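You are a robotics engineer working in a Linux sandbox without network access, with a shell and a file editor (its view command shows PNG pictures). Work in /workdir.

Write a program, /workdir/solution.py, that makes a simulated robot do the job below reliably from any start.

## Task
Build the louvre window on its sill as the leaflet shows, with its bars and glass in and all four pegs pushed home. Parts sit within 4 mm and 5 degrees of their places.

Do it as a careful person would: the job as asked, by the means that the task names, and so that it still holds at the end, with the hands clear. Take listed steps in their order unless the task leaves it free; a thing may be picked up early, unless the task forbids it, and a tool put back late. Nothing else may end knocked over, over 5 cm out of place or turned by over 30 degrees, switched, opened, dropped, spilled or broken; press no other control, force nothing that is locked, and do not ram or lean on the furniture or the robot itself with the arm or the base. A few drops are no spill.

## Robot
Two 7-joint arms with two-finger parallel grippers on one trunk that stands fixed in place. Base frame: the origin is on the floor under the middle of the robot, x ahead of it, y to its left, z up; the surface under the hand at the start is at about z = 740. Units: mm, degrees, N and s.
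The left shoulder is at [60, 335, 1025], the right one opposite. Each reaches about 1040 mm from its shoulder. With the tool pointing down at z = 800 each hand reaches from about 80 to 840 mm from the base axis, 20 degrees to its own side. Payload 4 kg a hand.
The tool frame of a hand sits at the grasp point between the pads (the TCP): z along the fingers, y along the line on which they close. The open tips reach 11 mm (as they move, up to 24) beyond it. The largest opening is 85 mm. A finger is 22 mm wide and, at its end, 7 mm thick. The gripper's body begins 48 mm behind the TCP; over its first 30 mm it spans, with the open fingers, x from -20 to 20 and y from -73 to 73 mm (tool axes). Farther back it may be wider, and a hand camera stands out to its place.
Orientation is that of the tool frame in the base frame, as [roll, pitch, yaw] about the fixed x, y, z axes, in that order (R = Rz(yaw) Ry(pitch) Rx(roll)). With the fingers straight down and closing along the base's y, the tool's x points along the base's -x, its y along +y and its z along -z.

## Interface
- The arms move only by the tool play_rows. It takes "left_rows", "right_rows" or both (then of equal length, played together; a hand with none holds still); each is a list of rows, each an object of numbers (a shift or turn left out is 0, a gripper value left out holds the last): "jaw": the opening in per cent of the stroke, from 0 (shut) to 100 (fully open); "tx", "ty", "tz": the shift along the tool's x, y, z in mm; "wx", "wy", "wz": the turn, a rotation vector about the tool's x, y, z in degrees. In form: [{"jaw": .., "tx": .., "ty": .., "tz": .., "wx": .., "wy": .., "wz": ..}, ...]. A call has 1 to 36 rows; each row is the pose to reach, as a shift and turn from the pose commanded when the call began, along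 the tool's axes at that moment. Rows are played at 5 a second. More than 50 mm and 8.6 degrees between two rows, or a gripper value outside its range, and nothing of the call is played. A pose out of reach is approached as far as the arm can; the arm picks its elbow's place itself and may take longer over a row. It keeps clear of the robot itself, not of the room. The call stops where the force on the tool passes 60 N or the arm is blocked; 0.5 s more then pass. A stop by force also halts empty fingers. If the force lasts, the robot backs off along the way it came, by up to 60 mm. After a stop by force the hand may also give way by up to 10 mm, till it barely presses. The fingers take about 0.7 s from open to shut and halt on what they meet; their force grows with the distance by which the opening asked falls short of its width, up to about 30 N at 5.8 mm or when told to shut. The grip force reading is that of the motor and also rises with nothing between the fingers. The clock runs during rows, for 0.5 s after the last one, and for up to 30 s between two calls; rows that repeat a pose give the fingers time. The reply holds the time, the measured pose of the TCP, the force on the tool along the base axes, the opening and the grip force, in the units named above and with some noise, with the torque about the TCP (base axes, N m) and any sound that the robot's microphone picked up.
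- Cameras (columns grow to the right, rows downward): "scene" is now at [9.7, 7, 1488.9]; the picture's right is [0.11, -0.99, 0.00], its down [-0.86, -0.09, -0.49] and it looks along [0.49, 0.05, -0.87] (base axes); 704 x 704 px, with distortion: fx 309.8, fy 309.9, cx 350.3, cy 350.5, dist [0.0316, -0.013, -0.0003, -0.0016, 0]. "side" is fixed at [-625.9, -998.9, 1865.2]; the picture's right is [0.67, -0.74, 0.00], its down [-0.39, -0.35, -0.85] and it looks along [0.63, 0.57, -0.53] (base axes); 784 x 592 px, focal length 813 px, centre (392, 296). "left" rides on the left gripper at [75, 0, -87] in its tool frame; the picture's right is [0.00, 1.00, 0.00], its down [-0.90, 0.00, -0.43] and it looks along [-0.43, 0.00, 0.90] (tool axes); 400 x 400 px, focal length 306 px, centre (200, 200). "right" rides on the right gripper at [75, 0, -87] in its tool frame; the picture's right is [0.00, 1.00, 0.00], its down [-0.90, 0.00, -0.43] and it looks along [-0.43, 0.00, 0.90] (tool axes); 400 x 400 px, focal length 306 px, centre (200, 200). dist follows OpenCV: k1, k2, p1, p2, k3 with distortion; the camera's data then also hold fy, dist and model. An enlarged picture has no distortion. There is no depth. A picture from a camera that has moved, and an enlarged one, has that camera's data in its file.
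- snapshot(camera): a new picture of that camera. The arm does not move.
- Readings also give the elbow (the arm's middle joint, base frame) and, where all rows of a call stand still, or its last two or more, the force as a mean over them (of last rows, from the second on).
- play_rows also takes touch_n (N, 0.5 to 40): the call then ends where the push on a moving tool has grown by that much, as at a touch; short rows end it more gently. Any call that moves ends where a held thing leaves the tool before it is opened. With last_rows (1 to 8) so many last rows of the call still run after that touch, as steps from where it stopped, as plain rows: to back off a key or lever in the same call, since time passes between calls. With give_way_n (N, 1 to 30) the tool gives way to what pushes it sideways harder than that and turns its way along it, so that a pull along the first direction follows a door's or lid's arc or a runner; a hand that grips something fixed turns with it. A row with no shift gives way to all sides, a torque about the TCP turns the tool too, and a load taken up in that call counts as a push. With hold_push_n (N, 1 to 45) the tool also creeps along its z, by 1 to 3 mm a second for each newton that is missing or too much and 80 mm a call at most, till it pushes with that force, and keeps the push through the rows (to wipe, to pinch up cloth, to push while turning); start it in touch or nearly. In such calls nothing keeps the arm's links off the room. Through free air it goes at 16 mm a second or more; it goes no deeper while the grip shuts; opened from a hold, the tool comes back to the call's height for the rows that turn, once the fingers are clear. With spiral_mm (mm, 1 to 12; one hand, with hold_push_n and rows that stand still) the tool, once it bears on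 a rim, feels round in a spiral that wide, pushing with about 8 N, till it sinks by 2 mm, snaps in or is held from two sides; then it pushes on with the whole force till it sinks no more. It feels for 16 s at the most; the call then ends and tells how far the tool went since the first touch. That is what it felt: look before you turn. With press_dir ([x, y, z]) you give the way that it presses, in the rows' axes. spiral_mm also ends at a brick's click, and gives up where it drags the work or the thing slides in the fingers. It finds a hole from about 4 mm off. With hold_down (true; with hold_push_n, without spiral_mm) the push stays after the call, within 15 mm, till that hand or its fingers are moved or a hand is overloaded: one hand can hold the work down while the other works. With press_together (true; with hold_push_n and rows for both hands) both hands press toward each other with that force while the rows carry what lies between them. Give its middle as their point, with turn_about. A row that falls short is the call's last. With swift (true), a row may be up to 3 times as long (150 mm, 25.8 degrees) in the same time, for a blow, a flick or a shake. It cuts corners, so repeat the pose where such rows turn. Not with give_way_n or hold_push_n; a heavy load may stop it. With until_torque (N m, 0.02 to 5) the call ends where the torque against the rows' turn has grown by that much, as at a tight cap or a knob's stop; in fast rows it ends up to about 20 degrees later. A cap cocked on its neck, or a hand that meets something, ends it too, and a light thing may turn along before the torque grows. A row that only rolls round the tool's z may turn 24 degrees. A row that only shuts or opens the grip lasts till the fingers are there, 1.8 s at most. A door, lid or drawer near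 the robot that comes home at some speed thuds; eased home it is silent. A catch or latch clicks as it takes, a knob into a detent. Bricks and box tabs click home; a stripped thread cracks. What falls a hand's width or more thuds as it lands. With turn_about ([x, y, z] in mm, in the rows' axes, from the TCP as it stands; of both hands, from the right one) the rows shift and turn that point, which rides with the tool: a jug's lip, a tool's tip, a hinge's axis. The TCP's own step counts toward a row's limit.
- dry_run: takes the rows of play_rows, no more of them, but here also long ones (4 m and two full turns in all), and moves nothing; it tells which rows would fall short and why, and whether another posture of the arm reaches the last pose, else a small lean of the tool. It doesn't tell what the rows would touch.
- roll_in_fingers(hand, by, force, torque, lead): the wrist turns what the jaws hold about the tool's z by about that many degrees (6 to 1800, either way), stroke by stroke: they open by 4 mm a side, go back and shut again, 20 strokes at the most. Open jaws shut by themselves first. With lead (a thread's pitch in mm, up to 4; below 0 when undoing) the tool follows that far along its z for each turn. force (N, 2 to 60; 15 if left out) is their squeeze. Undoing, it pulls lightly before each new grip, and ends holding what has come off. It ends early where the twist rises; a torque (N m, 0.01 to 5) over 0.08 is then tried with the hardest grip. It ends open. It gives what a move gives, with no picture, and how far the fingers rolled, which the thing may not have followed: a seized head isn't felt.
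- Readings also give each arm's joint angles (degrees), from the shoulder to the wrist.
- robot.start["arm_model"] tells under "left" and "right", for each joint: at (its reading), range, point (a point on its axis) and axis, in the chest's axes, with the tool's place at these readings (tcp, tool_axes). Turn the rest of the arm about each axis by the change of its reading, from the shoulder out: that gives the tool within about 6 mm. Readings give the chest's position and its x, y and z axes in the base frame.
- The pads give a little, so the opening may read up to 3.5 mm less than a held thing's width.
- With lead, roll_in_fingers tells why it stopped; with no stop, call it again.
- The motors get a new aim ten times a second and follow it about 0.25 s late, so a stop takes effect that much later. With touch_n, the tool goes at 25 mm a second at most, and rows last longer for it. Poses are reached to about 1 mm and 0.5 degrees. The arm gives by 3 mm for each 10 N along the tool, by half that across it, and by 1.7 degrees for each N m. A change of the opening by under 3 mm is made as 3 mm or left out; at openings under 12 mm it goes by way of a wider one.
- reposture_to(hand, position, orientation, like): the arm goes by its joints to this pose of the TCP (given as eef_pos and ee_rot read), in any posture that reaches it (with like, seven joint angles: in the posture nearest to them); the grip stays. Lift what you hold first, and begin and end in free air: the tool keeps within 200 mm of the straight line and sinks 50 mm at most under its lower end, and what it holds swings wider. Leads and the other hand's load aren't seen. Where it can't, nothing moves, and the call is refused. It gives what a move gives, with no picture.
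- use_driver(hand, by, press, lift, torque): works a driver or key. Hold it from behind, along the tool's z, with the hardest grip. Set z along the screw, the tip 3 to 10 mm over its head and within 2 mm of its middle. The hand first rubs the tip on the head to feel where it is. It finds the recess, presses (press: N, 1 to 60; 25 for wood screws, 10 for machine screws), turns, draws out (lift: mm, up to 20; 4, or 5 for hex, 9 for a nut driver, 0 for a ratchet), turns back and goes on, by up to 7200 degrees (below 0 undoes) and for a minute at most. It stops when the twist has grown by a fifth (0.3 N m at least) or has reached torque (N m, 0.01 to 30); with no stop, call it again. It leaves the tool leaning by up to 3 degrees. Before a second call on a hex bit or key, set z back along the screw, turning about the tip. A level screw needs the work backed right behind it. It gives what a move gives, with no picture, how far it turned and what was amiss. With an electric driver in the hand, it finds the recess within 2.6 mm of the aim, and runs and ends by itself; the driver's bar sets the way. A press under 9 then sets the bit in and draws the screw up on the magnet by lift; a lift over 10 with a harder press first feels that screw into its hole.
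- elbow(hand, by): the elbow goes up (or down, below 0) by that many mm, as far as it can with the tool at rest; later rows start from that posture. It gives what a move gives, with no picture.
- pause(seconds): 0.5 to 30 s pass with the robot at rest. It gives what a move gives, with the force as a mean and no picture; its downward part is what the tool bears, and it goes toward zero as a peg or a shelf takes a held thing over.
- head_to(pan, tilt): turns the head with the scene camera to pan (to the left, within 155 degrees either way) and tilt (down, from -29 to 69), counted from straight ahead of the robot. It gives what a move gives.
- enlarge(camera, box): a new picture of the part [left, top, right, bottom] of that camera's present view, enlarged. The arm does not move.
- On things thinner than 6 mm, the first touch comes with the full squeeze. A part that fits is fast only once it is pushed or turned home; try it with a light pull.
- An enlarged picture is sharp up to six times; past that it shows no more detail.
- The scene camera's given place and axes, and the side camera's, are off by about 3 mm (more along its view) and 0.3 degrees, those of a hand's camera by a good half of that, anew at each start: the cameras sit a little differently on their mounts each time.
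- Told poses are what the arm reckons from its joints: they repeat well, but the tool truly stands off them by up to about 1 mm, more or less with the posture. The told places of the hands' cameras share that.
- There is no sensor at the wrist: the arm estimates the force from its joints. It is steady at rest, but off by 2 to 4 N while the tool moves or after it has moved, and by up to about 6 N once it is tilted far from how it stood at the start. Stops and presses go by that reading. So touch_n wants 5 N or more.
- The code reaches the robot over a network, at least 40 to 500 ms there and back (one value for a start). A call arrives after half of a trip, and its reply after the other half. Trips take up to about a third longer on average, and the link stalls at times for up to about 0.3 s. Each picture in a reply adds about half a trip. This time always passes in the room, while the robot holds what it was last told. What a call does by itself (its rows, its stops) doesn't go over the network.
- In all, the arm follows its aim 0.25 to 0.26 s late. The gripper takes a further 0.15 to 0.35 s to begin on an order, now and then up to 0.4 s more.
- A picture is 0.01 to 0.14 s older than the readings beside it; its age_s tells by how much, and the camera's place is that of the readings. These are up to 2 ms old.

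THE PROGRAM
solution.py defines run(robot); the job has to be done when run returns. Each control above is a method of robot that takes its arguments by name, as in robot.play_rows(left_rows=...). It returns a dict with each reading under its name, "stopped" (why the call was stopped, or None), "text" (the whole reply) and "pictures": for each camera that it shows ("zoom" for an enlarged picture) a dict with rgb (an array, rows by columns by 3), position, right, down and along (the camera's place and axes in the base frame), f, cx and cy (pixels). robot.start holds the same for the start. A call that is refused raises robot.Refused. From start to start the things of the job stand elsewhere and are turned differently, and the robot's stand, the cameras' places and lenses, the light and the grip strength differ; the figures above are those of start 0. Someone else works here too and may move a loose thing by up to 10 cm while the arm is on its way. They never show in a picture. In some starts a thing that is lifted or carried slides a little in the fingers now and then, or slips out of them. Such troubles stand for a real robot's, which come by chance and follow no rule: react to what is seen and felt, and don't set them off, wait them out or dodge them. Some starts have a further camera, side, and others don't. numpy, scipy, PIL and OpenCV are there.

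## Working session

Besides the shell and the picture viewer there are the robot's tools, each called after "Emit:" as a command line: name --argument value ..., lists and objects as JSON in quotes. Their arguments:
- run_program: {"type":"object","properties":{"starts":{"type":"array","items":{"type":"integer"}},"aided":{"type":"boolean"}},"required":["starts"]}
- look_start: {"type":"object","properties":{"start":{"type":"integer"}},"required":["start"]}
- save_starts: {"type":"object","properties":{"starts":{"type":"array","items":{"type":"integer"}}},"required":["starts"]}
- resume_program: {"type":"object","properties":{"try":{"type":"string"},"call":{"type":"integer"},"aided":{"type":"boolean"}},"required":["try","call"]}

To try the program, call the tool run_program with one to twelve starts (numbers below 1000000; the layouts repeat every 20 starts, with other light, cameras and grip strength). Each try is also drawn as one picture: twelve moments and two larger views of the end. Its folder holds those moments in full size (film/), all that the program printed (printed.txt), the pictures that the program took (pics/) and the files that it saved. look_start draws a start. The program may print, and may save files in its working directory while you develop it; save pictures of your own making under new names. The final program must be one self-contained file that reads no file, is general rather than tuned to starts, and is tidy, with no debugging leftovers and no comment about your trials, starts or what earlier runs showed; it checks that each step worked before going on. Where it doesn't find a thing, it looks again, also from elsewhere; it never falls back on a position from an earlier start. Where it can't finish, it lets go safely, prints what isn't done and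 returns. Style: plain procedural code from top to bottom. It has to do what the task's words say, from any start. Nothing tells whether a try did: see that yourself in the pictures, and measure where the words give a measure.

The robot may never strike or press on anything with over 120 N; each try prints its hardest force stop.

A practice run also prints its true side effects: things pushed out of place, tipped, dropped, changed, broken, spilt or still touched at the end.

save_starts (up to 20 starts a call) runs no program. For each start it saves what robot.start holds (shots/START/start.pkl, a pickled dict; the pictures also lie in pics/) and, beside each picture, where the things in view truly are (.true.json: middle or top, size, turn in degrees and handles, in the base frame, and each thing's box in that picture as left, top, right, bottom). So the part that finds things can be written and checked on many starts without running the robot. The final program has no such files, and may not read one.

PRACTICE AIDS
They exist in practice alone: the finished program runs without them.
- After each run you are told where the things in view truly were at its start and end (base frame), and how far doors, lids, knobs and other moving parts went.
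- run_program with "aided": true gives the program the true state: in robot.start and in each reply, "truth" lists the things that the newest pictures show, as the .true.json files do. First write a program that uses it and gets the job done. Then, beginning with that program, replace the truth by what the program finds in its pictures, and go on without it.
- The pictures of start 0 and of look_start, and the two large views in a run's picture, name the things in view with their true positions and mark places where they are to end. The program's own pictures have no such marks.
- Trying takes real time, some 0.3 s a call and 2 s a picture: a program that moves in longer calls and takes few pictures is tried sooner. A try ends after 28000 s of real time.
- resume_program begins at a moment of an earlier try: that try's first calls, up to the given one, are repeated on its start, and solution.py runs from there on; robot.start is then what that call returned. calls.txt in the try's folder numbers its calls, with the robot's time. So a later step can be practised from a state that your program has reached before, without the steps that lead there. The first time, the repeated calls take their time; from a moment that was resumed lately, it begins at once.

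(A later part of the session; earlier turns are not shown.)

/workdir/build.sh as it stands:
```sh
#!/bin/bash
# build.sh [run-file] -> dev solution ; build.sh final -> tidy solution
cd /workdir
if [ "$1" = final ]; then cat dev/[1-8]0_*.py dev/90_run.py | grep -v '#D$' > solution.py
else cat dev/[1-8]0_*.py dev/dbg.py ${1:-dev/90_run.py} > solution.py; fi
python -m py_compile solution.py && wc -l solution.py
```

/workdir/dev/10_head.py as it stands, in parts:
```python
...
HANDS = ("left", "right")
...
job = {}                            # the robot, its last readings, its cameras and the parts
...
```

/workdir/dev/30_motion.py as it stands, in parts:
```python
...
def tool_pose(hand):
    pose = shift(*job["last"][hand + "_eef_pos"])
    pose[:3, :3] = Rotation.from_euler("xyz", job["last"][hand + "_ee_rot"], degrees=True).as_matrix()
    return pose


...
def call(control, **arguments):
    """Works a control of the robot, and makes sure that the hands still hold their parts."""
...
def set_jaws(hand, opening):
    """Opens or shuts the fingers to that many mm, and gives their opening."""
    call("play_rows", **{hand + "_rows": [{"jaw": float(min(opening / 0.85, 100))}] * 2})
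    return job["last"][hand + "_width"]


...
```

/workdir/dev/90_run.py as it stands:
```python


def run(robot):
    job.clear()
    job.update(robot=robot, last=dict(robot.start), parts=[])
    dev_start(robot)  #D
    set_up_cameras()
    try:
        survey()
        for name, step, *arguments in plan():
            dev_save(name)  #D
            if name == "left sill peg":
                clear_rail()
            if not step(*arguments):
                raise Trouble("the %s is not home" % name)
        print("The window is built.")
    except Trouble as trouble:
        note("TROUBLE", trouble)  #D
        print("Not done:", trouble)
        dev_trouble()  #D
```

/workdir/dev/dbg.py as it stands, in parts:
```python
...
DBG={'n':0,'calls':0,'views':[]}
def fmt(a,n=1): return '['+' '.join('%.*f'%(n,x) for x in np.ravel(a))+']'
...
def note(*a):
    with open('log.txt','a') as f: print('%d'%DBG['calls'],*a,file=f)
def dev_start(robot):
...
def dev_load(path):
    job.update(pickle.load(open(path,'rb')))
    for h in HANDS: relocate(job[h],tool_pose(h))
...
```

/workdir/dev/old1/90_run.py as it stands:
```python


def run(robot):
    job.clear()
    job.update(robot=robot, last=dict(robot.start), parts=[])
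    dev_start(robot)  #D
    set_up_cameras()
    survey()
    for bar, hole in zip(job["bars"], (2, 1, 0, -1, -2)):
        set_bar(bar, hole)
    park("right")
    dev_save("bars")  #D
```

```bash
cd /workdir && grep -n "SAVE" runs/026_start46/log.txt | head -20; awk '/SAVE left_sill_peg/,/SAVE glass_blade_1/' runs/026_start46/log.txt | cut -c1-230 | head -120
```

```text
22:33 ==== SAVE bar_1 call 33
32:52 ==== SAVE bar_2 call 52
42:70 ==== SAVE bar_3 call 70
52:88 ==== SAVE bar_4 call 88
63:106 ==== SAVE bar_5 call 106
73:124 ==== SAVE left_jamb call 124
82:142 ==== SAVE right_jamb call 142
91:160 ==== SAVE left_sill_peg call 160
157:226 ==== SAVE right_sill_peg call 226
223:288 ==== SAVE glass_blade_1 call 288
232:307 ==== SAVE glass_blade_2 call 307
241:326 ==== SAVE glass_blade_3 call 326
250:345 ==== SAVE head_rail call 345
312:513 ==== SAVE left_head_peg call 513
370:564 ==== SAVE right_head_peg call 564
160 ==== SAVE left_sill_peg call 160
161 spot head rail [161] [371.2 34.8 772.0][-0.00 -0.00 -1.55] [-0.1 -0.0 -0.0 -0.0 -0.0 0.0] 0.99
162 spot head rail [162] [371.2 34.8 772.0][-0.00 -0.00 -1.55] [-0.0 0.0 -0.0 -0.0 0.0 -0.0] 1.00
164 spot peg block [164] [545.7 -348.9 777.0][-0.00 0.00 -5.39] [-0.6 0.4 -0.0 -0.0 0.0 -0.0] 0.97
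166 grip peg [-0.4 -0.1 -0.3 0.2 -0.1 0.2] [-18.6, 36.8, -13.4, 121.7, 42.4, 10.9, 142.1]
167 aside [0.0 0.0 0.0] roll 0
168 STRAIN right [0.0 30.3 0.0]
169 STRAIN left [0.0 12.1 0.0]
171 backed [12.4 -0.3 -2.7] [1.7 0.6 0.3] [6.2, 59.7, -19.1, 60.3, 18.6, 62.5, 67.6] [420.9, 297.0, 1239.0]
174 sight [173, 174] [-0.4 -0.3 -0.1 0.1 0.2 0.2] held [1.00 0.00] anchors [1.00 1.00] True ['[0.0 -0.2 0.1]', '[-0.0 -0.0 0.0]']
175 SHORT right [3.0 -0.4 0.3 0.3 0.5 0.1] [39.4, 64.5, -42.8, 66.3, 58.2, 64.3, 87.6]
177    > play_rows ('r', '[462.6 183.9 777.9]', '[-6.8 -0.8 -2.2]', 14.4) 
177 lined [-0.42 0.34 -0.55] [-0.33 0.86 -0.18] [39.2, 64.8, -43.0, 65.3, 57.7, 64.9, 88.7]
177 in [-35.43 0.47 0.19 -0.33 0.86 -0.18] [-6.8 -0.8 -2.2]
178    > play_rows ('r', '[486.3 186.5 781.1]', '[0.2 1.1 0.0]', 14.4) stopped in row 15 (right hand): TOUCH
179 in [-11.84 4.39 3.42 0.06 0.76 0.42] [1.7 1.1 0.3]
187 SHORT right [-0.2 -3.3 0.8 0.6 -0.1 0.4] [42.8, 61.8, -38.5, 72.0, 62.5, 61.1, 79.8]
187 STRAIN left [14.2 0.0 0.0]
190 spot sill [190] [593.7 33.9 780.0][-0.00 0.00 0.77] [1.4 -4.3 0.0 -0.0 -0.0 3.3] 0.39
191 spot sill [191] [566.7 48.5 780.0][-0.00 0.00 0.78] [-26.3 9.2 0.0 -0.0 -0.0 3.3] 0.94
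192 spot sill [192] [566.9 48.4 780.0][-0.00 0.00 0.78] [0.2 -0.1 -0.0 -0.0 -0.0 -0.0] 0.99
193 spot sill [193] [566.8 48.4 780.0][-0.00 0.00 0.78] [-0.0 0.0 -0.0 -0.0 0.0 -0.0] 1.00
193 inspect peg 193 [-31.5 0.5 -0.2 -0.0 -0.0 -0.0] [0.70 0.55 0.59 0.64 1.00 1.00 0.82 0.56]
194 SHORT left [1.2 -1.8 -2.4 0.5 0.1 0.2] [3.9, 56.0, -20.2, 69.2, 19.8, 57.6, 63.2]
195 backed [12.3 0.2 -2.7] [1.8 0.2 0.2] [3.6, 55.5, -20.2, 70.8, 19.6, 56.9, 62.6] [405.1, 313.9, 1265.1]
200 press [0.0 0.0 0.0 0.0 0.0 0.0] [0.0 0.0 0.0 0.0 0.0 0.0] [0.0 0.0 0.0 0.0 0.0 0.0] [-179.9, -0.2, -89.0] [-179.9, 20.0, -179.0]
201 press [0.0 0.0 0.0 2.6 0.2 -0.2] [0.0 0.0 0.0 -0.4 -0.2 0.2] [-0.2 0.1 -0.1 0.2 0.1 -0.2] [-179.9, -0.2, -89.0] [-179.9, 20.0, -179.0]
202 press [0.0 0.0 0.0 6.9 -0.1 0.0] [-0.0 0.0 -0.0 -0.5 0.1 0.1] [0.0 0.1 0.1 -0.7 -0.8 0.1] [-179.9, -0.2, -89.0] [-179.9, 20.0, -179.0]
203 press [0.0 0.0 0.0 7.4 0.5 -0.9] [-0.0 0.0 -0.0 3.2 -0.4 1.0] [0.1 -0.1 -0.4 -5.7 -1.5 -0.4] [-179.9, -0.2, -89.0] [-179.9, 19.6, -178.9]
204    > play_rows ('l', '[639.2 188.4 786.3]', '[4.0 0.2 0.0]', 0.0) ('r', '[435.2 185.8 778.1]', '[-7.4 -1.2 0.2]', 0.0) 
204 press [0.0 0.0 0.0 7.6 0.7 -1.2] [-0.0 0.0 -0.1 5.7 -1.0 1.7] [0.3 0.0 -0.1 -7.9 -1.5 -0.6] [-179.9, -0.2, -89.0] [-179.9, 19.4, -178.8]
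205    > play_rows ('l', '[639.4 188.4 786.3]', '[4.3 0.1 -0.4]', 0.0) ('r', '[435.5 186.1 778.2]', '[-9.9 -0.9 0.4]', 0.0) 
205 press [0.2 0.0 0.0 7.9 1.0 -1.1] [-0.2 0.0 -0.1 7.8 -1.8 2.1] [0.6 -0.1 -0.5 -10.4 -1.2 -0.4] [-179.9, -0.2, -89.0] [-179.9, 19.2, -178.7]
206    > play_rows ('l', '[640.5 188.3 786.3]', '[5.6 0.4 -0.5]', 0.0) ('r', '[436.5 186.4 777.9]', '[-12.5 -0.1 0.9]', 0.0) 
206 press [1.3 -0.1 0.0 8.9 1.3 -1.4] [-1.6 0.1 -0.1 9.1 -2.7 2.9] [1.9 0.2 -0.6 -13.0 -0.4 0.1] [-179.8, -0.3, -89.0] [-179.9, 19.1, -178.6]
207    > play_rows ('l', '[640.6 188.3 786.4]', '[9.2 -0.4 -0.8]', 0.0) ('r', '[436.8 186.3 778.1]', '[-15.3 -1.7 0.0]', 0.0) 
207 press [1.4 -0.1 0.1 9.2 1.2 -1.2] [-3.6 0.2 -0.3 11.0 -3.2 3.4] [5.5 -0.6 -0.9 -15.8 -2.0 -0.8] [-179.5, -0.3, -89.0] [-179.8, 18.8, -178.5]
208    > play_rows ('l', '[640.6 188.3 786.4]', '[12.4 -0.6 -1.9]', 0.0) ('r', '[436.9 186.1 778.1]', '[-17.9 -1.8 0.4]', 0.0) 
208 press [1.4 -0.1 0.1 9.3 1.0 -1.2] [-5.7 0.1 -0.5 13.4 -3.7 3.9] [8.7 -0.8 -2.0 -18.4 -2.1 -0.4] [-179.3, -0.3, -89.0] [-179.8, 18.7, -178.4]
209    > play_rows ('l', '[640.5 188.3 786.5]', '[16.1 -0.7 -3.4]', 0.0) ('r', '[437.0 185.9 778.4]', '[-20.3 -1.4 0.2]', 0.0) 
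209 press [1.3 -0.1 0.2 9.4 0.8 -0.9] [-7.7 -0.0 -1.0 15.6 -4.2 4.1] [12.4 -0.9 -3.5 -20.8 -1.7 -0.6] [-179.0, -0.4, -89.0] [-179.9, 18.5, -178.5]
210    > play_rows ('l', '[640.5 188.3 786.5]', '[19.1 -0.9 -3.3]', 0.0) ('r', '[437.9 185.0 777.9]', '[-21.7 -1.5 0.3]', 0.0) 
210 press [1.3 -0.1 0.2 10.3 -0.1 -1.4] [-9.7 -0.2 -1.6 17.1 -3.8 5.0] [15.4 -1.1 -3.4 -22.2 -1.8 -0.5] [-178.8, -0.4, -89.0] [-179.9, 18.4, -178.5]
211    > play_rows ('l', '[640.5 188.3 786.6]', '[22.6 -0.9 -4.5]', 0.0) ('r', '[440.0 185.1 778.7]', '[-21.9 -2.2 -0.2]', 0.0) 
211 press [1.3 -0.1 0.3 12.4 0.0 -0.6] [-11.6 -0.3 -2.3 18.1 -4.0 4.8] [18.9 -1.1 -4.6 -22.4 -2.5 -1.0] [-178.6, -0.4, -89.0] [-179.9, 18.3, -178.4]
212    > play_rows ('l', '[640.2 188.5 786.6]', '[24.6 -0.3 -3.5]', 0.0) ('r', '[444.0 185.5 778.5]', '[-22.1 -0.5 0.0]', 0.0) 
212 press [1.0 0.1 0.3 16.4 0.4 -0.8] [-13.3 -0.7 -3.1 18.3 -4.6 5.1] [20.9 -0.5 -3.6 -22.6 -0.8 -0.8] [-178.4, -0.4, -89.0] [-179.9, 18.3, -178.3]
213    > play_rows ('l', '[639.4 188.8 786.8]', '[26.0 -0.3 -2.8]', 0.0) ('r', '[447.6 184.7 777.7]', '[-23.8 -1.4 -0.2]', 0.0) 
213 press [0.2 0.4 0.5 20.0 -0.4 -1.6] [-14.0 -1.2 -4.0 18.9 -3.9 6.2] [22.3 -0.5 -2.9 -24.3 -1.7 -1.0] [-178.3, -0.4, -89.0] [-179.8, 18.2, -178.3]
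214    > play_rows ('l', '[639.3 188.8 786.8]', '[25.9 -0.4 -1.4]', 0.0) ('r', '[450.0 185.5 777.6]', '[-24.8 -1.1 -2.9]', 0.0) 
214 press [0.1 0.4 0.5 22.4 0.4 -1.7] [-14.2 -1.5 -4.7 20.7 -4.5 7.0] [22.2 -0.6 -1.5 -25.3 -1.4 -3.7] [-178.2, -0.4, -89.0] [-179.8, 17.9, -178.2]
215    > play_rows ('l', '[639.3 188.8 786.8]', '[25.4 0.9 -1.0]', 0.0) ('r', '[454.5 185.4 777.0]', '[-24.5 0.0 -4.4]', 0.0) 
215 press [0.1 0.4 0.5 26.9 0.3 -2.3] [-14.3 -1.8 -5.2 20.4 -4.6 7.9] [21.7 0.7 -1.1 -25.0 -0.3 -5.2] [-178.3, -0.4, -88.9] [-179.8, 17.9, -178.2]
216    > play_rows ('l', '[639.2 188.8 786.8]', '[26.7 0.8 0.1]', 0.0) ('r', '[458.5 184.8 776.4]', '[-24.1 -0.9 -3.8]', 0.0) 
216 press [0.0 0.4 0.5 30.9 -0.3 -2.9] [-14.4 -2.0 -5.6 20.6 -3.9 8.8] [23.0 0.6 0.0 -24.6 -1.2 -4.6] [-178.2, -0.4, -88.9] [-179.8, 17.8, -178.2]
217    > play_rows ('l', '[639.2 188.8 786.8]', '[26.6 0.9 0.3]', 0.0) ('r', '[462.7 185.3 776.3]', '[-24.0 -1.4 -3.8]', 0.0) 
217 press [0.0 0.4 0.5 35.1 0.2 -3.0] [-14.4 -2.1 -5.9 20.6 -4.1 9.7] [22.9 0.7 0.2 -24.5 -1.7 -4.6] [-178.2, -0.4, -88.9] [-179.7, 17.7, -178.2]
218    > play_rows ('l', '[639.2 188.8 786.8]', '[26.4 1.0 0.5]', 0.0) ('r', '[465.3 185.3 775.9]', '[-25.2 -2.4 -5.3]', 0.0) 
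218 press [0.0 0.4 0.5 37.7 0.2 -3.4] [-14.4 -2.3 -6.1 22.2 -4.1 10.9] [22.7 0.8 0.4 -25.7 -2.7 -6.1] [-178.2, -0.4, -88.9] [-179.7, 17.5, -178.1]
219    > play_rows ('l', '[639.2 188.8 786.8]', '[26.5 1.0 0.1]', 0.0) ('r', '[469.9 185.4 775.3]', '[-25.7 -1.4 -6.2]', 0.0) 
219 press [0.0 0.4 0.5 42.3 0.3 -4.0] [-14.4 -2.4 -6.3 21.8 -4.3 12.3] [22.8 0.8 0.0 -26.2 -1.7 -7.0] [-178.2, -0.4, -88.9] [-179.7, 17.5, -178.1]
220    > play_rows ('l', '[639.2 188.8 786.8]', '[26.1 1.1 1.6]', 0.0) ('r', '[470.8 185.2 775.5]', '[-27.3 -2.0 -6.9]', 0.0) 
220 press [0.0 0.4 0.5 43.2 0.1 -3.8] [-14.4 -2.5 -6.5 25.1 -4.1 13.0] [22.4 0.9 1.5 -27.8 -2.3 -7.7] [-178.1, -0.4, -88.9] [-179.6, 17.1, -178.1]
221 eased [0.2 0.4 0.1 42.3 -0.1 -5.0] [-0.7 0.7 -0.1 -3.5 1.2 -0.7]
226 spot sill [226] [567.0 48.7 780.0][-0.00 0.00 0.75] [0.1 0.3 -0.0 -0.0 -0.0 -0.0] 0.99
226 inspect peg 226 [0.7 -0.4 -0.0 -0.0 -0.0 0.0] [0.97 0.77 0.61 0.35 0.28 0.22 0.18 0.15]
226 ==== SAVE right_sill_peg call 226
227 spot head rail [227] [371.1 34.7 772.0][-0.00 -0.00 -1.55] [-0.0 -0.1 -0.0 -0.0 -0.0 0.0] 1.00
228 spot head rail [228] [371.2 34.8 772.0][-0.00 -0.00 -1.55] [0.0 0.1 -0.0 -0.0 0.0 -0.0] 1.00
229 SHORT left [-1.5 2.6 -0.0 -0.3 -0.1 0.4] [5.0, 26.7, -43.2, 108.4, 12.8, 44.2, 39.7]
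230 spot head rail [230] [371.2 35.6 772.0][-0.00 -0.00 -1.53] [0.1 0.9 -0.0 -0.0 0.0 0.0] 0.98
232 grip head rail [0.0 -0.5 0.1 -0.1 0.0 -0.0] [17.1, 42.0, -27.1, 116.8, 25.0, 19.1, 31.3]
235    > play_rows ('l', '[367.5 36.0 766.3]', '[-1.9 1.3 -1.3]', 58.1) stopped in row 9 (left hand): TOUCH
239 SHORT left [-0.3 2.1 2.2 0.2 0.3 -0.1] [-47.1, 18.6, -53.5, 67.2, 14.8, 101.2, 148.0]
240 spot head rail [240] [367.8 34.6 772.1][0.10 0.10 0.80] [0.2 -0.7 -0.0 -0.0 -0.0 0.1] 1.00
241 spot head rail [241] [367.8 34.7 772.1][0.10 0.10 0.81] [0.0 0.0 -0.0 -0.0 0.0 0.0] 1.00
243 spot peg block [243] [545.1 -349.5 777.0][-0.00 0.00 -5.89] [-0.6 -0.7 -0.0 -0.0 0.0 -0.5] 0.75
245 grip peg [0.0 -0.1 0.3 -0.1 -0.0 0.1] [-13.5, 36.8, -13.3, 121.9, 46.7, 11.5, 132.7]
246 aside [0.0 0.0 0.0] roll 0
250 backed [12.2 -0.7 -2.8] [1.4 1.1 1.0] [19.7, 65.5, -23.2, 52.0, 5.5, 54.7, 58.6] [421.2, 207.0, 1201.9]
253 sight [252, 253] [-0.8 -0.1 -0.2 0.1 0.2 0.3] held [1.00 0.00] anchors [1.00 1.00] True ['[0.0 -0.3 0.0]', '[0.0 -0.0 -0.0]']
254 lined [-0.08 0.38 0.28] [-0.11 0.26 0.20] [14.2, 42.4, -34.8, 118.1, 70.1, 33.3, 79.0]
254 in [-35.07 0.20 0.51 -0.11 0.26 0.20] [1.8 -0.1 -0.2]
255    > play_rows ('r', '[444.2 -91.8 775.8]', '[1.7 -1.0 0.6]', 14.4) stopped in row 10 (right hand): TOUCH
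256 in [-22.99 -0.06 -0.63 -0.11 0.36 0.20] [2.0 -1.0 0.7]
259 press [0.0 0.0 0.0 0.0 0.0 0.0] [0.0 0.0 0.0 0.0 0.0 0.0] [0.0 0.0 0.0 0.0 0.0 0.0] [-179.7, -19.0, -89.4] [-180.0, 20.1, -179.2]
260 press [0.0 0.0 0.0 1.9 0.3 0.2] [0.0 0.0 0.0 0.3 -0.3 -0.2] [-0.1 0.0 0.0 0.1 -0.3 -0.8] [-179.7, -19.0, -89.4] [-180.0, 20.1, -179.2]
261 press [0.0 0.0 0.1 6.6 0.1 -0.7] [-0.0 0.0 -0.1 -0.3 -0.2 0.5] [-0.3 0.1 0.1 -0.8 -0.4 -1.8] [-179.7, -19.0, -89.4] [-180.0, 20.1, -179.2]
262 press [0.0 0.0 0.1 9.3 0.1 -1.0] [-0.0 0.0 -0.1 1.2 -0.2 0.9] [-0.1 0.1 0.0 -4.2 0.1 -2.8] [-179.7, -19.0, -89.4] [180.0, 19.9, -179.2]
263    > play_rows ('l', '[643.5 -82.0 784.9]', '[2.2 0.9 1.4]', 0.0) ('r', '[430.6 -92.4 778.6]', '[-7.2 -0.7 -1.9]', 0.0) 
263 press [0.7 0.4 0.2 10.1 0.3 -1.2] [-0.7 -0.4 -0.3 4.6 -0.3 1.1] [0.3 -0.1 0.3 -7.7 -0.7 -2.7] [-179.7, -19.0, -89.4] [-180.0, 19.6, -179.1]
264    > play_rows ('l', '[644.5 -81.7 785.0]', '[4.9 -0.5 0.4]', 0.0) ('r', '[431.7 -92.3 778.0]', '[-8.5 -1.1 -0.9]', 0.0) 
264 press [1.7 0.7 0.3 11.2 0.4 -1.8] [-2.8 -0.9 -0.4 5.8 -0.6 1.9] [3.0 -1.5 -0.7 -9.0 -1.1 -1.7] [-179.5, -19.1, -89.4] [180.0, 19.3, -179.0]
265    > play_rows ('l', '[644.4 -81.7 785.1]', '[7.0 0.5 0.8]', 0.0) ('r', '[432.2 -92.8 777.5]', '[-12.4 -0.4 0.0]', 0.0) 
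265 press [1.6 0.7 0.4 11.7 -0.1 -2.3] [-5.2 -1.5 -0.8 7.6 -0.3 3.1] [5.1 -0.5 -0.3 -12.9 -0.4 -0.8] [-179.2, -19.1, -89.3] [180.0, 19.0, -179.1]
266    > play_rows ('l', '[644.4 -81.7 785.1]', '[12.1 -0.9 -0.7]', 0.0) ('r', '[434.7 -92.9 778.1]', '[-13.7 -1.7 0.4]', 0.0) 
266 press [1.6 0.7 0.4 14.2 -0.2 -1.7] [-7.6 -2.0 -1.0 7.9 -0.1 3.5] [10.2 -1.9 -1.8 -14.2 -1.7 -0.4] [-179.0, -19.1, -89.4] [180.0, 19.0, -179.1]
267    > play_rows ('l', '[644.4 -81.7 785.2]', '[15.6 -2.1 -1.6]', 0.0) ('r', '[436.7 -92.2 778.8]', '[-16.6 -1.0 -0.4]', 0.0) 
267 press [1.6 0.7 0.5 16.2 0.5 -1.0] [-10.0 -2.6 -1.6 10.1 -0.8 3.6] [13.7 -3.1 -2.7 -17.1 -1.0 -1.2] [-178.8, -19.1, -89.4] [-180.0, 18.8, -179.0]
268    > play_rows ('l', '[645.0 -81.3 785.3]', '[18.8 -1.7 -1.9]', 0.0) ('r', '[438.1 -92.9 778.0]', '[-22.2 -0.7 -0.2]', 0.0) 
268 press [2.2 1.1 0.6 17.6 -0.2 -1.8] [-13.0 -3.9 -2.4 12.9 -0.3 4.7] [16.9 -2.7 -3.0 -22.7 -0.7 -1.0] [-178.4, -19.2, -89.3] [180.0, 18.3, -179.0]
269    > play_rows ('l', '[645.0 -81.3 785.3]', '[22.4 -1.3 -2.1]', 0.0) ('r', '[439.1 -92.1 776.7]', '[-24.1 -0.8 -1.0]', 0.0) 
269 press [2.2 1.1 0.6 18.6 0.6 -3.1] [-16.3 -4.9 -3.1 14.9 -0.9 6.8] [20.5 -2.3 -3.2 -24.6 -0.8 -1.8] [-178.1, -19.2, -89.3] [-179.9, 18.1, -178.8]
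270    > play_rows ('l', '[645.0 -81.3 785.4]', '[26.8 -2.5 -2.5]', 0.0) ('r', '[442.5 -92.5 778.1]', '[-25.0 -0.4 -0.9]', 0.0) 
270 press [2.2 1.1 0.7 22.0 0.2 -1.7] [-19.6 -5.9 -4.0 14.7 -0.7 6.6] [24.9 -3.5 -3.6 -25.5 -0.4 -1.7] [-177.8, -19.2, -89.3] [-179.9, 18.1, -178.8]
271    > play_rows ('l', '[644.0 -81.6 785.4]', '[29.3 -1.2 -2.0]', 0.0) ('r', '[446.4 -93.1 779.6]', '[-24.6 0.5 0.7]', 0.0) 
271 press [1.2 0.8 0.7 25.9 -0.4 -0.2] [-22.0 -6.7 -4.9 15.0 0.0 5.7] [27.4 -2.2 -3.1 -25.1 0.5 -0.1] [-177.7, -19.3, -89.2] [-179.9, 18.1, -178.9]
272    > play_rows ('l', '[642.6 -82.2 785.3]', '[29.8 -0.4 -1.5]', 0.0) ('r', '[451.2 -91.8 779.3]', '[-24.5 0.9 -0.6]', 0.0) 
272 press [-0.2 0.2 0.6 30.7 0.9 -0.5] [-22.4 -6.9 -5.6 14.4 -0.7 6.1] [27.9 -1.4 -2.6 -25.0 0.9 -1.4] [-177.6, -19.4, -89.2] [-179.9, 18.1, -178.8]
273    > play_rows ('l', '[642.5 -82.3 785.3]', '[29.3 0.1 -1.4]', 0.0) ('r', '[454.8 -91.6 779.2]', '[-25.1 0.8 -0.5]', 0.0) 
273 press [-0.3 0.1 0.6 34.3 1.1 -0.6] [-22.0 -7.2 -6.3 15.0 -0.9 6.3] [27.4 -0.9 -2.5 -25.6 0.8 -1.3] [-177.6, -19.4, -89.2] [-179.9, 18.1, -178.9]
274    > play_rows ('l', '[642.5 -82.3 785.2]', '[27.5 1.0 0.3]', 0.0) ('r', '[459.8 -91.6 779.1]', '[-24.2 0.4 -0.7]', 0.0) 
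274 press [-0.3 0.1 0.5 39.3 1.1 -0.7] [-21.5 -7.4 -6.9 14.2 -1.0 6.5] [25.6 0.0 -0.8 -24.7 0.4 -1.5] [-177.7, -19.4, -89.3] [-179.9, 18.1, -178.9]
275    > play_rows ('l', '[642.5 -82.3 785.2]', '[26.8 2.4 0.8]', 0.0) ('r', '[463.7 -92.2 779.9]', '[-24.0 -1.1 -0.4]', 0.0) 
275 press [-0.3 0.1 0.5 43.2 0.5 0.1] [-21.1 -7.5 -7.2 14.5 -0.6 5.8] [24.9 1.4 -0.3 -24.5 -1.1 -1.2] [-177.7, -19.3, -89.2] [-179.9, 18.1, -178.8]
276    > play_rows ('l', '[642.5 -82.3 785.2]', '[27.1 2.1 0.4]', 0.0) ('r', '[468.3 -92.1 779.7]', '[-23.0 -0.5 0.2]', 0.0) 
276 press [-0.3 0.1 0.5 47.8 0.6 -0.1] [-20.6 -7.4 -7.5 14.1 -0.7 5.8] [25.2 1.1 -0.7 -23.5 -0.5 -0.6] [-177.8, -19.3, -89.2] [-179.9, 18.1, -178.8]
277    > play_rows ('l', '[642.5 -82.3 785.2]', '[25.1 2.9 2.5]', 0.0) ('r', '[472.4 -91.8 779.6]', '[-23.8 -1.3 0.5]', 0.0) 
277 press [-0.3 0.1 0.5 51.9 0.9 -0.2] [-20.2 -7.3 -7.9 14.2 -1.0 5.8] [23.2 1.9 1.4 -24.3 -1.3 -0.3] [-177.8, -19.3, -89.3] [-179.9, 18.2, -178.8]
278    > play_rows ('l', '[642.5 -82.3 785.2]', '[26.2 1.3 2.1]', 0.0) ('r', '[472.6 -91.8 779.7]', '[-28.7 -1.0 0.6]', 0.0) 
```

```bash
cd /workdir && cut -c1-420 runs/028_start46/log.txt | head -40; echo; cut -c1-420 runs/029_start46/log.txt | head -40
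```

```text
1 start [('window sill', [590.0, 42.0, 760.0], -94.0), ('frame peg', [520.0, 186.0, 767.0], -92.0)] [('[674.4 173.6 786.8][-179.90 0.00 -92.50]', [2.1, 1.4, 0.6], 0.0), ('[486.2 186.5 781.0][-180.00 13.50 177.90]', [1.7, 1.1, 0.3], 14.4)]
2 time_s: 308.4
left_eef_pos: [674.4, 173.6, 786.8]
left_ee_rot: [-179.9, 0.0, -92.5]
left_force: [2.1, 1.4, 0.6]
left_mean force: [2.04, 1.35, 0.62]
left_wrist_torque: [-0.24, 0.07, 0.06]
left_width: 0.0
left_grip_force: 21.7
left_joint angles: [6.2, 59.9, -19.1, 59.9, 18.6, 62.8, 67.7]
left_elbow: [420.9, 296.9, 1238.1]
right_eef_pos: [486.2, 186.5, 781.0]
right_ee_rot: [-180.0, 13.5, 177.9]
right_force: [1.7, 1.1, 0.3]
right_mean force: [1.18, 1.1, 0.14]
right_wrist_torque: [-0.33, 0.0, 0.09]
right_width: 14.4
right_grip_force: 28.8
right_joint angles: [38.5, 65.9, -43.1, 61.3, 57.2, 65.7, 92.9]
right_elbow: [364.0, -97.9, 1201.0]
chest position: [0.2, -0.1, 1024.9]
chest axes: [[1.0, 0.0, -0.0001], [0.0, 1.0, 0.0], [0.0001, 0.0, 1.0]]
head pan, tilt: [7.5, 50.2]
2 'side'
3    > play_rows ('r', '[484.4 186.5 781.1]', '[-2.8 -0.1 -0.6]', 24.4) 
4 open [('window sill', [577.0, 46.0, 760.0], -90.0), ('frame peg', [498.0, 184.0, 766.0], -88.0)] [('[673.7 173.5 786.9][-179.90 0.00 -92.40]', [0.5, 1.4, 0.8], 0.0), ('[484.4 186.5 781.1][-180.00 13.80 177.90]', [-2.8, -0.1, -0.6], 24.4)]
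6    > play_rows ('r', '[479.8 186.5 781.5]', '[-0.1 -0.5 -0.3]', 24.4) 
7 back [('window sill', [577.0, 46.0, 760.0], -90.0), ('frame peg', [498.0, 184.0, 766.0], -88.0)] [('[673.7 173.5 786.8][-179.90 0.00 -92.40]', [0.6, 1.3, 0.9], 0.0), ('[479.8 186.5 781.5][-180.00 13.60 177.90]', [-0.1, -0.5, -0.3], 24.4)]
9    > play_rows ('r', '[473.5 186.4 780.8]', '[0.3 -1.1 1.1]', 24.4) 
10 back [('window sill', [577.0, 46.0, 760.0], -90.0), ('frame peg', [498.0, 184.0, 766.0], -88.0)] [('[673.7 173.5 786.8][-179.90 0.00 -92.40]', [0.5, 1.4, 0.9], 0.0), ('[473.5 186.4 780.8][-180.00 13.50 177.90]', [0.3, -1.1, 1.1], 24.4)]
12    > play_rows ('r', '[467.8 186.3 780.7]', '[0.1 -1.1 0.5]', 24.4) 
13 back [('window sill', [577.0, 46.0, 760.0], -90.0), ('frame peg', [498.0, 184.0, 766.0], -88.0)] [('[673.7 173.5 786.8][-179.90 0.00 -92.40]', [0.5, 1.4, 0.7], 0.0), ('[467.8 186.3 780.7][-180.00 13.50 177.90]', [0.1, -1.1, 0.5], 24.4)]
15    > play_rows ('r', '[462.4 186.3 781.7]', '[2.0 -1.2 -0.2]', 24.4) 
16 back [('window sill', [577.0, 46.0, 760.0], -90.0), ('frame peg', [498.0, 184.0, 766.0], -88.0)] [('[673.7 173.5 786.8][-179.90 0.00 -92.40]', [0.6, 1.3, 0.8], 0.0), ('[462.4 186.3 781.7][-180.00 13.50 177.90]', [2.0, -1.2, -0.2], 24.4)]

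1 start [('window si', [590.0, 42.0, 760.0], -94.0), ('left jamb', [566.0, 176.0, 885.0], -95.0), ('frame peg', [520.0, 186.0, 767.0], -92.0)] [('[674.4 173.6 786.8]', [2.1, 1.4, 0.6], [-0.24, 0.07, 0.06]), ('[486.2 186.5 781.0]', [1.7, 1.1, 0.3], [-0.33, 0.0, 0.09])]
1 {'name': 'window sill', 'centre': [590.0, 42.0, 760.0], 'size': [370.0, 124.0, 40.0], 'yaw': -94.0, 'tilt': 0, 'foot_top_z': [740.0, 780.0]}
3 wait [('window si', [590.0, 42.0, 760.0], -94.0), ('left jamb', [566.0, 176.0, 885.0], -95.0), ('frame peg', [520.0, 186.0, 767.0], -92.0)] [('[674.4 173.6 786.8]', [2.2, 1.3, 0.7], [-0.24, 0.08, 0.06]), ('[486.1 186.5 781.0]', [1.7, 0.9, 0.2], [-0.32, -0.04, 0.09])]
5 wait [('window si', [590.0, 42.0, 760.0], -94.0), ('left jamb', [566.0, 176.0, 885.0], -95.0), ('frame peg', [520.0, 186.0, 767.0], -92.0)] [('[674.4 173.6 786.8]', [2.2, 1.3, 0.8], [-0.26, 0.09, 0.07]), ('[486.1 186.5 781.0]', [1.8, 1.0, 0.1], [-0.34, -0.02, 0.08])]
7 wait [('window si', [590.0, 42.0, 760.0], -94.0), ('left jamb', [566.0, 176.0, 885.0], -95.0), ('frame peg', [520.0, 186.0, 767.0], -92.0)] [('[674.4 173.6 786.8]', [2.2, 1.3, 0.7], [-0.23, 0.08, 0.06]), ('[486.1 186.5 781.0]', [1.9, 0.8, 0.2], [-0.31, -0.02, 0.09])]
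10    > play_rows ('r', '[485.1 186.4 781.1]', '[0.1 -0.1 0.4]', 18.5) 
11 open [('window si', [590.0, 42.0, 760.0], -94.0), ('left jamb', [566.0, 176.0, 885.0], -95.0), ('frame peg', [520.0, 186.0, 767.0], -92.0)] [('[674.4 173.6 786.8]', [2.2, 1.3, 0.7], [-0.25, 0.07, 0.06]), ('[485.1 186.4 781.1]', [0.1, -0.1, 0.4], [-0.17, 0.04, 0.16])]
11 ['chest position: [0.2, -0.1, 1024.9]', 'chest axes: [[1.0, 0.0, -0.0001], [0.0, 1.0, 0.0], [0.0001, 0.0, 1.0]]', 'head pan, tilt: [7.5, 50.2]']
13    > play_rows ('r', '[485.2 186.3 781.1]', '[0.3 -0.3 0.4]', 21.1) 
14 open [('window si', [590.0, 42.0, 760.0], -94.0), ('left jamb', [566.0, 176.0, 885.0], -95.0), ('frame peg', [520.0, 186.0, 767.0], -92.0)] [('[674.4 173.6 786.8]', [2.3, 1.4, 0.7], [-0.26, 0.08, 0.05]), ('[485.2 186.3 781.1]', [0.3, -0.3, 0.4], [-0.13, 0.04, 0.16])]
14 ['chest position: [0.2, -0.1, 1024.9]', 'chest axes: [[1.0, 0.0, -0.0001], [0.0, 1.0, 0.0], [0.0001, 0.0, 1.0]]', 'head pan, tilt: [7.5, 50.2]']
16    > play_rows ('r', '[485.2 186.3 781.1]', '[0.2 -0.2 0.5]', 24.4) 
17 open [('window si', [590.0, 42.0, 760.0], -94.0), ('left jamb', [566.0, 176.0, 885.0], -95.0), ('frame peg', [520.0, 186.0, 767.0], -92.0)] [('[674.4 173.6 786.8]', [2.4, 1.4, 0.7], [-0.25, 0.08, 0.06]), ('[485.2 186.3 781.1]', [0.2, -0.2, 0.5], [-0.16, 0.05, 0.17])]
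17 ['chest position: [0.2, -0.1, 1024.9]', 'chest axes: [[1.0, 0.0, -0.0001], [0.0, 1.0, 0.0], [0.0001, 0.0, 1.0]]', 'head pan, tilt: [7.5, 50.2]']
```

```bash
cd /workdir && for d in runs/023* runs/026*; do python - "$d" <<'E'
import sys,re
d=sys.argv[1]; out=[]
started=False
for l in open(d+'/log.txt'):
    if 'SAVE bar_1' in l: started=True
    if started and ' spot ' in l:
        m=re.findall(r'\[([^\]]*)\]',l)
        tw=[float(x) for x in m[3].split()]
        if max(abs(tw[0]),abs(tw[1]))>5 or float(l.split()[-1])<0.56: out.append(l.strip()[:150])
print(d); print('\n'.join('   '+o for o in out))
E
done
```

```text
runs/023_start23

runs/023_start25

runs/023_start27

runs/023_start28

runs/026_start40

runs/026_start41

runs/026_start42

runs/026_start43

runs/026_start44

runs/026_start45

runs/026_start46
   190 spot sill [190] [593.7 33.9 780.0][-0.00 0.00 0.77] [1.4 -4.3 0.0 -0.0 -0.0 3.3] 0.39
   191 spot sill [191] [566.7 48.5 780.0][-0.00 0.00 0.78] [-26.3 9.2 0.0 -0.0 -0.0 3.3] 0.94
runs/026_start47
   253 spot sill [253] [577.1 50.7 780.0][-0.00 0.00 -1.70] [-8.7 2.4 0.0 0.0 0.0 -0.1] 0.33
   254 spot sill [254] [556.8 55.5 780.0][-0.00 0.00 9.18] [-29.2 6.7 0.0 -0.0 -0.0 10.8] 0.94
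runs/026_start48

runs/026_start49

runs/026_start50

runs/026_start51
```

```bash
cd /workdir && awk '/SAVE left_sill_peg/,/SAVE glass_blade_1/' runs/026_start47/log.txt | grep -v "> play_rows ('l'.*('r'" | awk '/ press /{p=$0; n++; next} n{print "  (" n " presses, last:) " p; n=0} {print}' | cut -c1-230; cat dev/t13.py | head -60
```

```text
162 ==== SAVE left_sill_peg call 162
163 spot head rail [163] [366.0 46.3 772.0][-0.00 0.00 -2.40] [-0.1 -0.0 -0.0 -0.0 -0.0 0.0] 1.00
164 spot head rail [164] [366.1 46.3 772.0][-0.00 0.00 -2.40] [0.1 0.0 -0.0 -0.0 -0.0 -0.0] 1.00
166 spot peg block [166] [453.9 -349.9 777.0][-0.00 0.00 29.32] [-0.0 -0.4 -0.0 -0.0 0.0 -0.1] 0.93
168 grip peg [0.6 0.1 -0.3 0.1 0.0 0.0] [-67.8, 77.5, -87.1, 126.2, 88.7, 68.1, 149.9]
169 aside [0.0 0.0 0.0] roll 0
170 STRAIN right [0.0 28.3 0.0]
173 backed [12.3 -0.3 -2.6] [-0.3 -1.7 0.5] [11.7, 56.6, -3.7, 64.4, 3.5, 59.3, 75.8] [404.8, 264.0, 1257.0]
176 sight [175, 176] [-0.6 -0.2 -0.6 0.1 0.5 0.2] held [1.00 0.00] anchors [1.00 1.00] True ['[-0.1 -0.2 -0.2]', '[-0.0 0.0 -0.0]']
177 lined [0.33 -0.37 0.28] [0.18 0.10 0.05] [39.0, 65.3, -46.3, 67.6, 62.3, 65.3, 85.9]
177 in [-34.66 -0.41 0.37 0.18 0.10 0.05] [-1.1 -0.7 -1.4]
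178    > play_rows ('r', '[464.6 189.7 776.9]', '[0.5 0.5 -1.9]', 14.3) stopped in row 11 (right hand): TOUCH
179 in [-21.18 0.29 0.17 0.08 0.10 0.13] [1.1 0.5 -1.8]
  (23 presses, last:) 204 press [0.5 0.5 0.4 51.8 -0.3 0.9] [-11.7 -3.0 -5.8 26.4 -8.1 2.9] [19.7 1.4 1.1 -32.0 -0.7 4.1] [-178.7, -0.1, -91.2] [-179.7, 17.5, 179.7]
205 eased [0.9 0.4 0.0 50.8 0.2 0.3] [1.6 0.9 -0.1 -4.5 -0.7 0.1]
210 spot sill [210] [585.8 48.1 780.0][-0.00 0.00 -1.64] [0.9 0.3 0.0 0.0 -0.0 -0.4] 0.97
210 inspect peg 210 [-0.4 -0.7 -0.2 -0.0 -0.0 0.0] [1.00 0.80 0.46 0.27 0.42 0.35 0.14 0.22]
210 ==== SAVE right_sill_peg call 210
211 spot head rail [211] [366.0 46.3 772.0][-0.00 0.00 -2.40] [-0.1 0.0 -0.0 -0.0 -0.0 0.0] 0.99
212 spot head rail [212] [366.1 46.3 772.0][-0.00 0.00 -2.40] [0.1 -0.0 -0.0 -0.0 -0.0 -0.0] 1.00
214 spot peg block [214] [454.2 -350.5 777.0][-0.00 0.00 28.73] [-0.0 -0.6 -0.0 -0.0 0.0 -0.6] 0.92
216 grip peg [0.6 0.2 -0.1 0.0 -0.0 0.1] [-64.3, 69.3, -80.3, 130.6, 89.0, 58.3, 141.8]
217 aside [0.0 0.0 0.0] roll 0
221 backed [12.9 -1.4 -2.7] [1.5 -0.7 -0.5] [19.2, 65.7, -13.9, 52.3, -15.3, 52.9, 76.0] [423.0, 208.9, 1199.2]
224 sight [223, 224] [-0.1 -0.2 0.1 0.1 0.5 0.3] held [0.99 0.00] anchors [1.00 1.00] True ['[-0.2 -0.1 -0.5]', '[-0.0 0.0 -0.0]']
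225 lined [-0.11 0.46 0.09] [-0.12 0.11 0.16] [8.4, 47.4, -44.9, 115.3, 75.0, 42.4, 74.4]
225 in [-35.13 0.31 0.19 -0.12 0.11 0.16] [-1.3 -0.3 -0.4]
226    > play_rows ('r', '[457.8 -88.3 776.7]', '[-3.9 -3.0 -0.7]', 14.8) stopped in row 10 (right hand): TOUCH
227 in [-21.85 -1.11 -0.12 -0.21 0.41 -0.06] [-1.2 -4.0 -0.9]
  (16 presses, last:) 247 press [0.3 -0.2 -0.4 54.3 -0.5 4.7] [-2.2 0.3 -0.2 6.6 -2.0 -5.2] [6.4 -0.6 -2.6 -15.3 0.7 14.4] [-179.7, -27.0, -91.5] [-179.7, 19.2, 178.7]
248 eased [0.4 -0.2 -0.5 53.9 -0.5 4.8] [2.5 0.1 -1.2 -1.6 1.2 0.8]
253 spot sill [253] [577.1 50.7 780.0][-0.00 0.00 -1.70] [-8.7 2.4 0.0 0.0 0.0 -0.1] 0.33
254 spot sill [254] [556.8 55.5 780.0][-0.00 0.00 9.18] [-29.2 6.7 0.0 -0.0 -0.0 10.8] 0.94
255 spot sill [255] [556.9 55.5 780.0][-0.00 0.00 9.17] [0.2 -0.0 -0.0 0.0 -0.0 -0.0] 0.98
256 spot sill [256] [556.9 55.5 780.0][-0.00 0.00 9.17] [0.0 -0.0 -0.0 0.0 -0.0 0.0] 0.97
256 inspect peg 256 [0.5 0.1 0.0 0.0 -0.0 -0.0] [0.69 0.58 0.39 0.49 0.38 0.42 0.38 0.40]
256 ==== SAVE glass_blade_1 call 256
def leans2(tag):
    views=view_window(); sill=job['sill']; out=[]
    for k,b in zip((2,1,0,-1,-2),job['bars']):
        relocate(b,sill['pose']@shift(BAR_X,k*BAR_PITCH,-BAR_DEPTH))
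        s=measure(views,b,(0,0,0,1.7,1.7,0),(.3,.3,.1,2,2,0))
        out.append('%-16s'%(fmt(apply(inverse(sill['pose'])@b['pose'],(0,0,254))[:2]-(BAR_X,k*BAR_PITCH))+'%.1f'%s))
    note('LEANS %-8s'%tag,*out)
def exact(hand,goal,stride=4.):
    move(hand,goal,stride=stride)
    for _ in range(2):
        miss=goal[:3,3]-tool_pose(hand)[:3,3]
        if norm(miss)>0.7: move(hand,shift(*miss)@tool_pose(hand))
def jaws(hand,ws): call('play_rows',**{hand+'_rows':[{'jaw':w/0.85} for w in ws]})
def regrip(variant):
    sill=job['sill']; hand='right'
    for k,b in zip((2,1,0,-1,-2),job['bars']):
        up=sill['pose']@shift(BAR_X,k*BAR_PITCH,-BAR_DEPTH+BAR_LENGTH-12)@pointing(22)
        at=shift(*apply(b['pose'],(0,0,BAR_LENGTH-12))-up[:3,3])@up
        travel(hand,backed(at,45),24,height=1040); move(hand,at,stride=10.)
        set_jaws(hand,0); exact(hand,up)
        if variant=='two': jaws(hand,[13.5]*8)
        if variant=='ramp': jaws(hand,list(np.linspace(6,16,16))+[16]*3)
        w=job['last'][hand+'_width']; set_jaws(hand,26)
        note('rel',variant,w,fmt(between(up,tool_pose(hand))))
        move(hand,backed(tool_pose(hand),45),stride=15.)
def loose():
    sill=job['sill']
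    for k,b in zip((2,1,0,-1,-2),job['bars']):
        top=apply(sill['pose'],(BAR_X,k*BAR_PITCH,BAR_LENGTH-BAR_DEPTH)); lean=apply(b['pose'],(0,0,BAR_LENGTH))-top
        if norm(lean)<2.5: continue
        hand,low=('left',-45) if top[1]>0 else ('right',-135)
        if contents(job[hand]): continue
        spin=(np.degrees(np.arctan2(lean[1],lean[0]))-90-low)%180+low
        up=shift(*top+10*UP)@pointing(0,spin); at=shift(*lean*(1,1,0))@up
        if DBG.get('hand')not in(None,hand): park()
        DBG['hand']=hand
        travel(hand,backed(at,25),20,height=1060); move(hand,at,stride=8.)
        set_jaws(hand,13.5); w=job['last'][hand+'_width']; exact(hand,up,1.); call('pause',seconds=1.0)
        set_jaws(hand,24); note('loose',hand,'%.0f'%spin,w,fmt(between(up,tool_pose(hand))))
        move(hand,backed(tool_pose(hand),45),stride=15.)
    DBG['hand']=None
def run(robot):
    job.clear(); job.update(robot=robot,last=dict(robot.start),parts=[]); dev_start(robot)
    dev_load('/workdir/runs/023_start25/job_left_jamb.pkl')
    try:
        leans2('start')
        for v in('loose','direct','loose','two','ramp','direct','loose'):
            loose() if v=='loose' else regrip(v)
            leans2(v)
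    except Trouble as trouble:
        note("TROUBLE", trouble); print("Not done:", trouble); dev_trouble()
```

```bash
cd /workdir && cat > dev/t16.py <<'E'
VARIANT='C'
def truth(*names):
    job['robot'].snapshot(camera='scene')
    return [(t['name'][:9],t['centre'],t['yaw']) for t in DBG['truth'] if any(n in t['name'] for n in names) and t['centre'][1]>-200]
def run(robot):
    job.clear(); job.update(robot=robot,last=dict(robot.start),parts=[]); dev_start(robot); DBG['loud']=1
    dev_load('/workdir/runs/026_start46/job_left_sill_peg.pkl')
    h='right'
    def st(tag): note(tag,truth('sill','peg'), [(fmt(tool_pose(h)[:3,3]),job['last'][h+'_force'],job['last'][h+'_wrist_torque']) for h in HANDS])
    st('start')
    if VARIANT=='C':
        for i in range(3): call('pause',seconds=1.0); st('wait')
        set_jaws(h,24); st('open'); print(job['last']['text'])
        for i in range(3):
            set_jaws(h,0); st('shut'); set_jaws(h,24); st('open')
E
./build.sh dev/t16.py
```

```text
1219 solution.py
```

Emit:
resume_program --try "026_start46" --call 179 --aided true

```text
start 46: the program ran to its end; ended at 325 s after 21 calls; force stops 0; side effects: vent jamb left is still touched; picture: runs/030_start46/film.png
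truly, at the start (base frame, mm): window sill middle [592.0, 39.0, 760.0], turned -92.0 degrees; left jamb middle [459.0, 321.0, 885.0], turned -93.0 degrees; right jamb middle [580.0, 328.0, 885.0], turned -93.0 degrees; burglar bar middle [455.0, -211.0, 875.0], turned -89.0 degrees; burglar bar middle [497.0, -205.0, 875.0], turned -89.0 degrees; burglar bar middle [539.0, -209.0, 875.0], turned -89.0 degrees; burglar bar middle [581.0, -203.0, 875.0], turned -89.0 degrees; burglar bar middle [622.0, -207.0, 875.0], turned -89.0 degrees; glass blade middle [518.0, 524.0, 788.0], turned 21.0 degrees; glass blade middle [531.0, 491.0, 788.0], turned 21.0 degrees; glass blade middle [544.0, 457.0, 788.0], turned 21.0 degrees; head rail middle [371.0, 35.0, 756.0], turned -92.0 degrees; frame peg middle [540.0, -301.0, 763.0], turned -95.0 degrees; frame peg middle [537.0, -332.0, 763.0], turned -95.0 degrees; frame peg middle [534.0, -364.0, 763.0], turned -95.0 degrees; frame peg middle [531.0, -396.0, 763.0], turned -95.0 degrees
truly, at the end (base frame, mm): window sill middle [565.0, 47.0, 760.0], turned -92.0 degrees; left jamb middle [540.0, 181.0, 886.0], turned -92.0 degrees; right jamb middle [526.0, -84.0, 885.0], turned -92.0 degrees; burglar bar middle [558.0, 138.0, 877.0], turned -83.0 degrees; burglar bar middle [557.0, 95.0, 877.0], turned -83.0 degrees; burglar bar middle [555.0, 51.0, 877.0], turned -83.0 degrees; burglar bar middle [547.0, 7.0, 877.0], turned -83.0 degrees; burglar bar middle [551.0, -39.0, 877.0], turned -83.0 degrees; glass blade middle [518.0, 524.0, 788.0], turned 21.0 degrees; glass blade middle [531.0, 491.0, 788.0], turned 21.0 degrees; glass blade middle [544.0, 457.0, 788.0], turned 21.0 degrees; head rail middle [371.0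, 35.0, 756.0], turned -92.0 degrees; frame peg middle [540.0, -301.0, 763.0], turned -96.0 degrees; frame peg middle [537.0, -333.0, 763.0], turned -96.0 degrees; frame peg middle [491.0, 189.0, 766.0], turned -91.0 degrees; jamb block middle [520.0, 324.0, 760.0], turned -93.0 degrees
time_s: 315.3
left_eef_pos: [674.4, 173.6, 786.8]
left_ee_rot: [-179.9, 0.0, -92.5]
left_force: [2.4, 1.3, 0.6]
left_mean force: [2.27, 1.33, 0.64]
left_wrist_torque: [-0.24, 0.07, 0.05]
left_width: 0.0
left_grip_force: 21.6
left_joint angles: [6.2, 59.9, -19.1, 59.9, 18.6, 62.8, 67.7]
left_elbow: [420.9, 296.9, 1238.1]
right_eef_pos: [485.1, 186.4, 781.2]
right_ee_rot: [-180.0, 13.5, 177.9]
right_force: [-0.9, -0.5, 1.8]
right_mean force: [0.25, 0.08, 1.18]
right_wrist_torque: [-0.24, -0.11, 0.32]
right_width: 24.4
right_grip_force: 0.0
right_joint angles: [38.5, 65.8, -43.0, 61.5, 57.3, 65.7, 92.7]
right_elbow: [362.9, -98.2, 1200.9]
right joints allow a turn about the tool's z of: [320.0, -80.0]
chest position: [0.2, -0.1, 1024.9]
chest axes: [[1.0, 0.0, -0.0001], [0.0, 1.0, 0.0], [0.0001, 0.0, 1.0]]
head pan, tilt: [7.5, 50.2]
```

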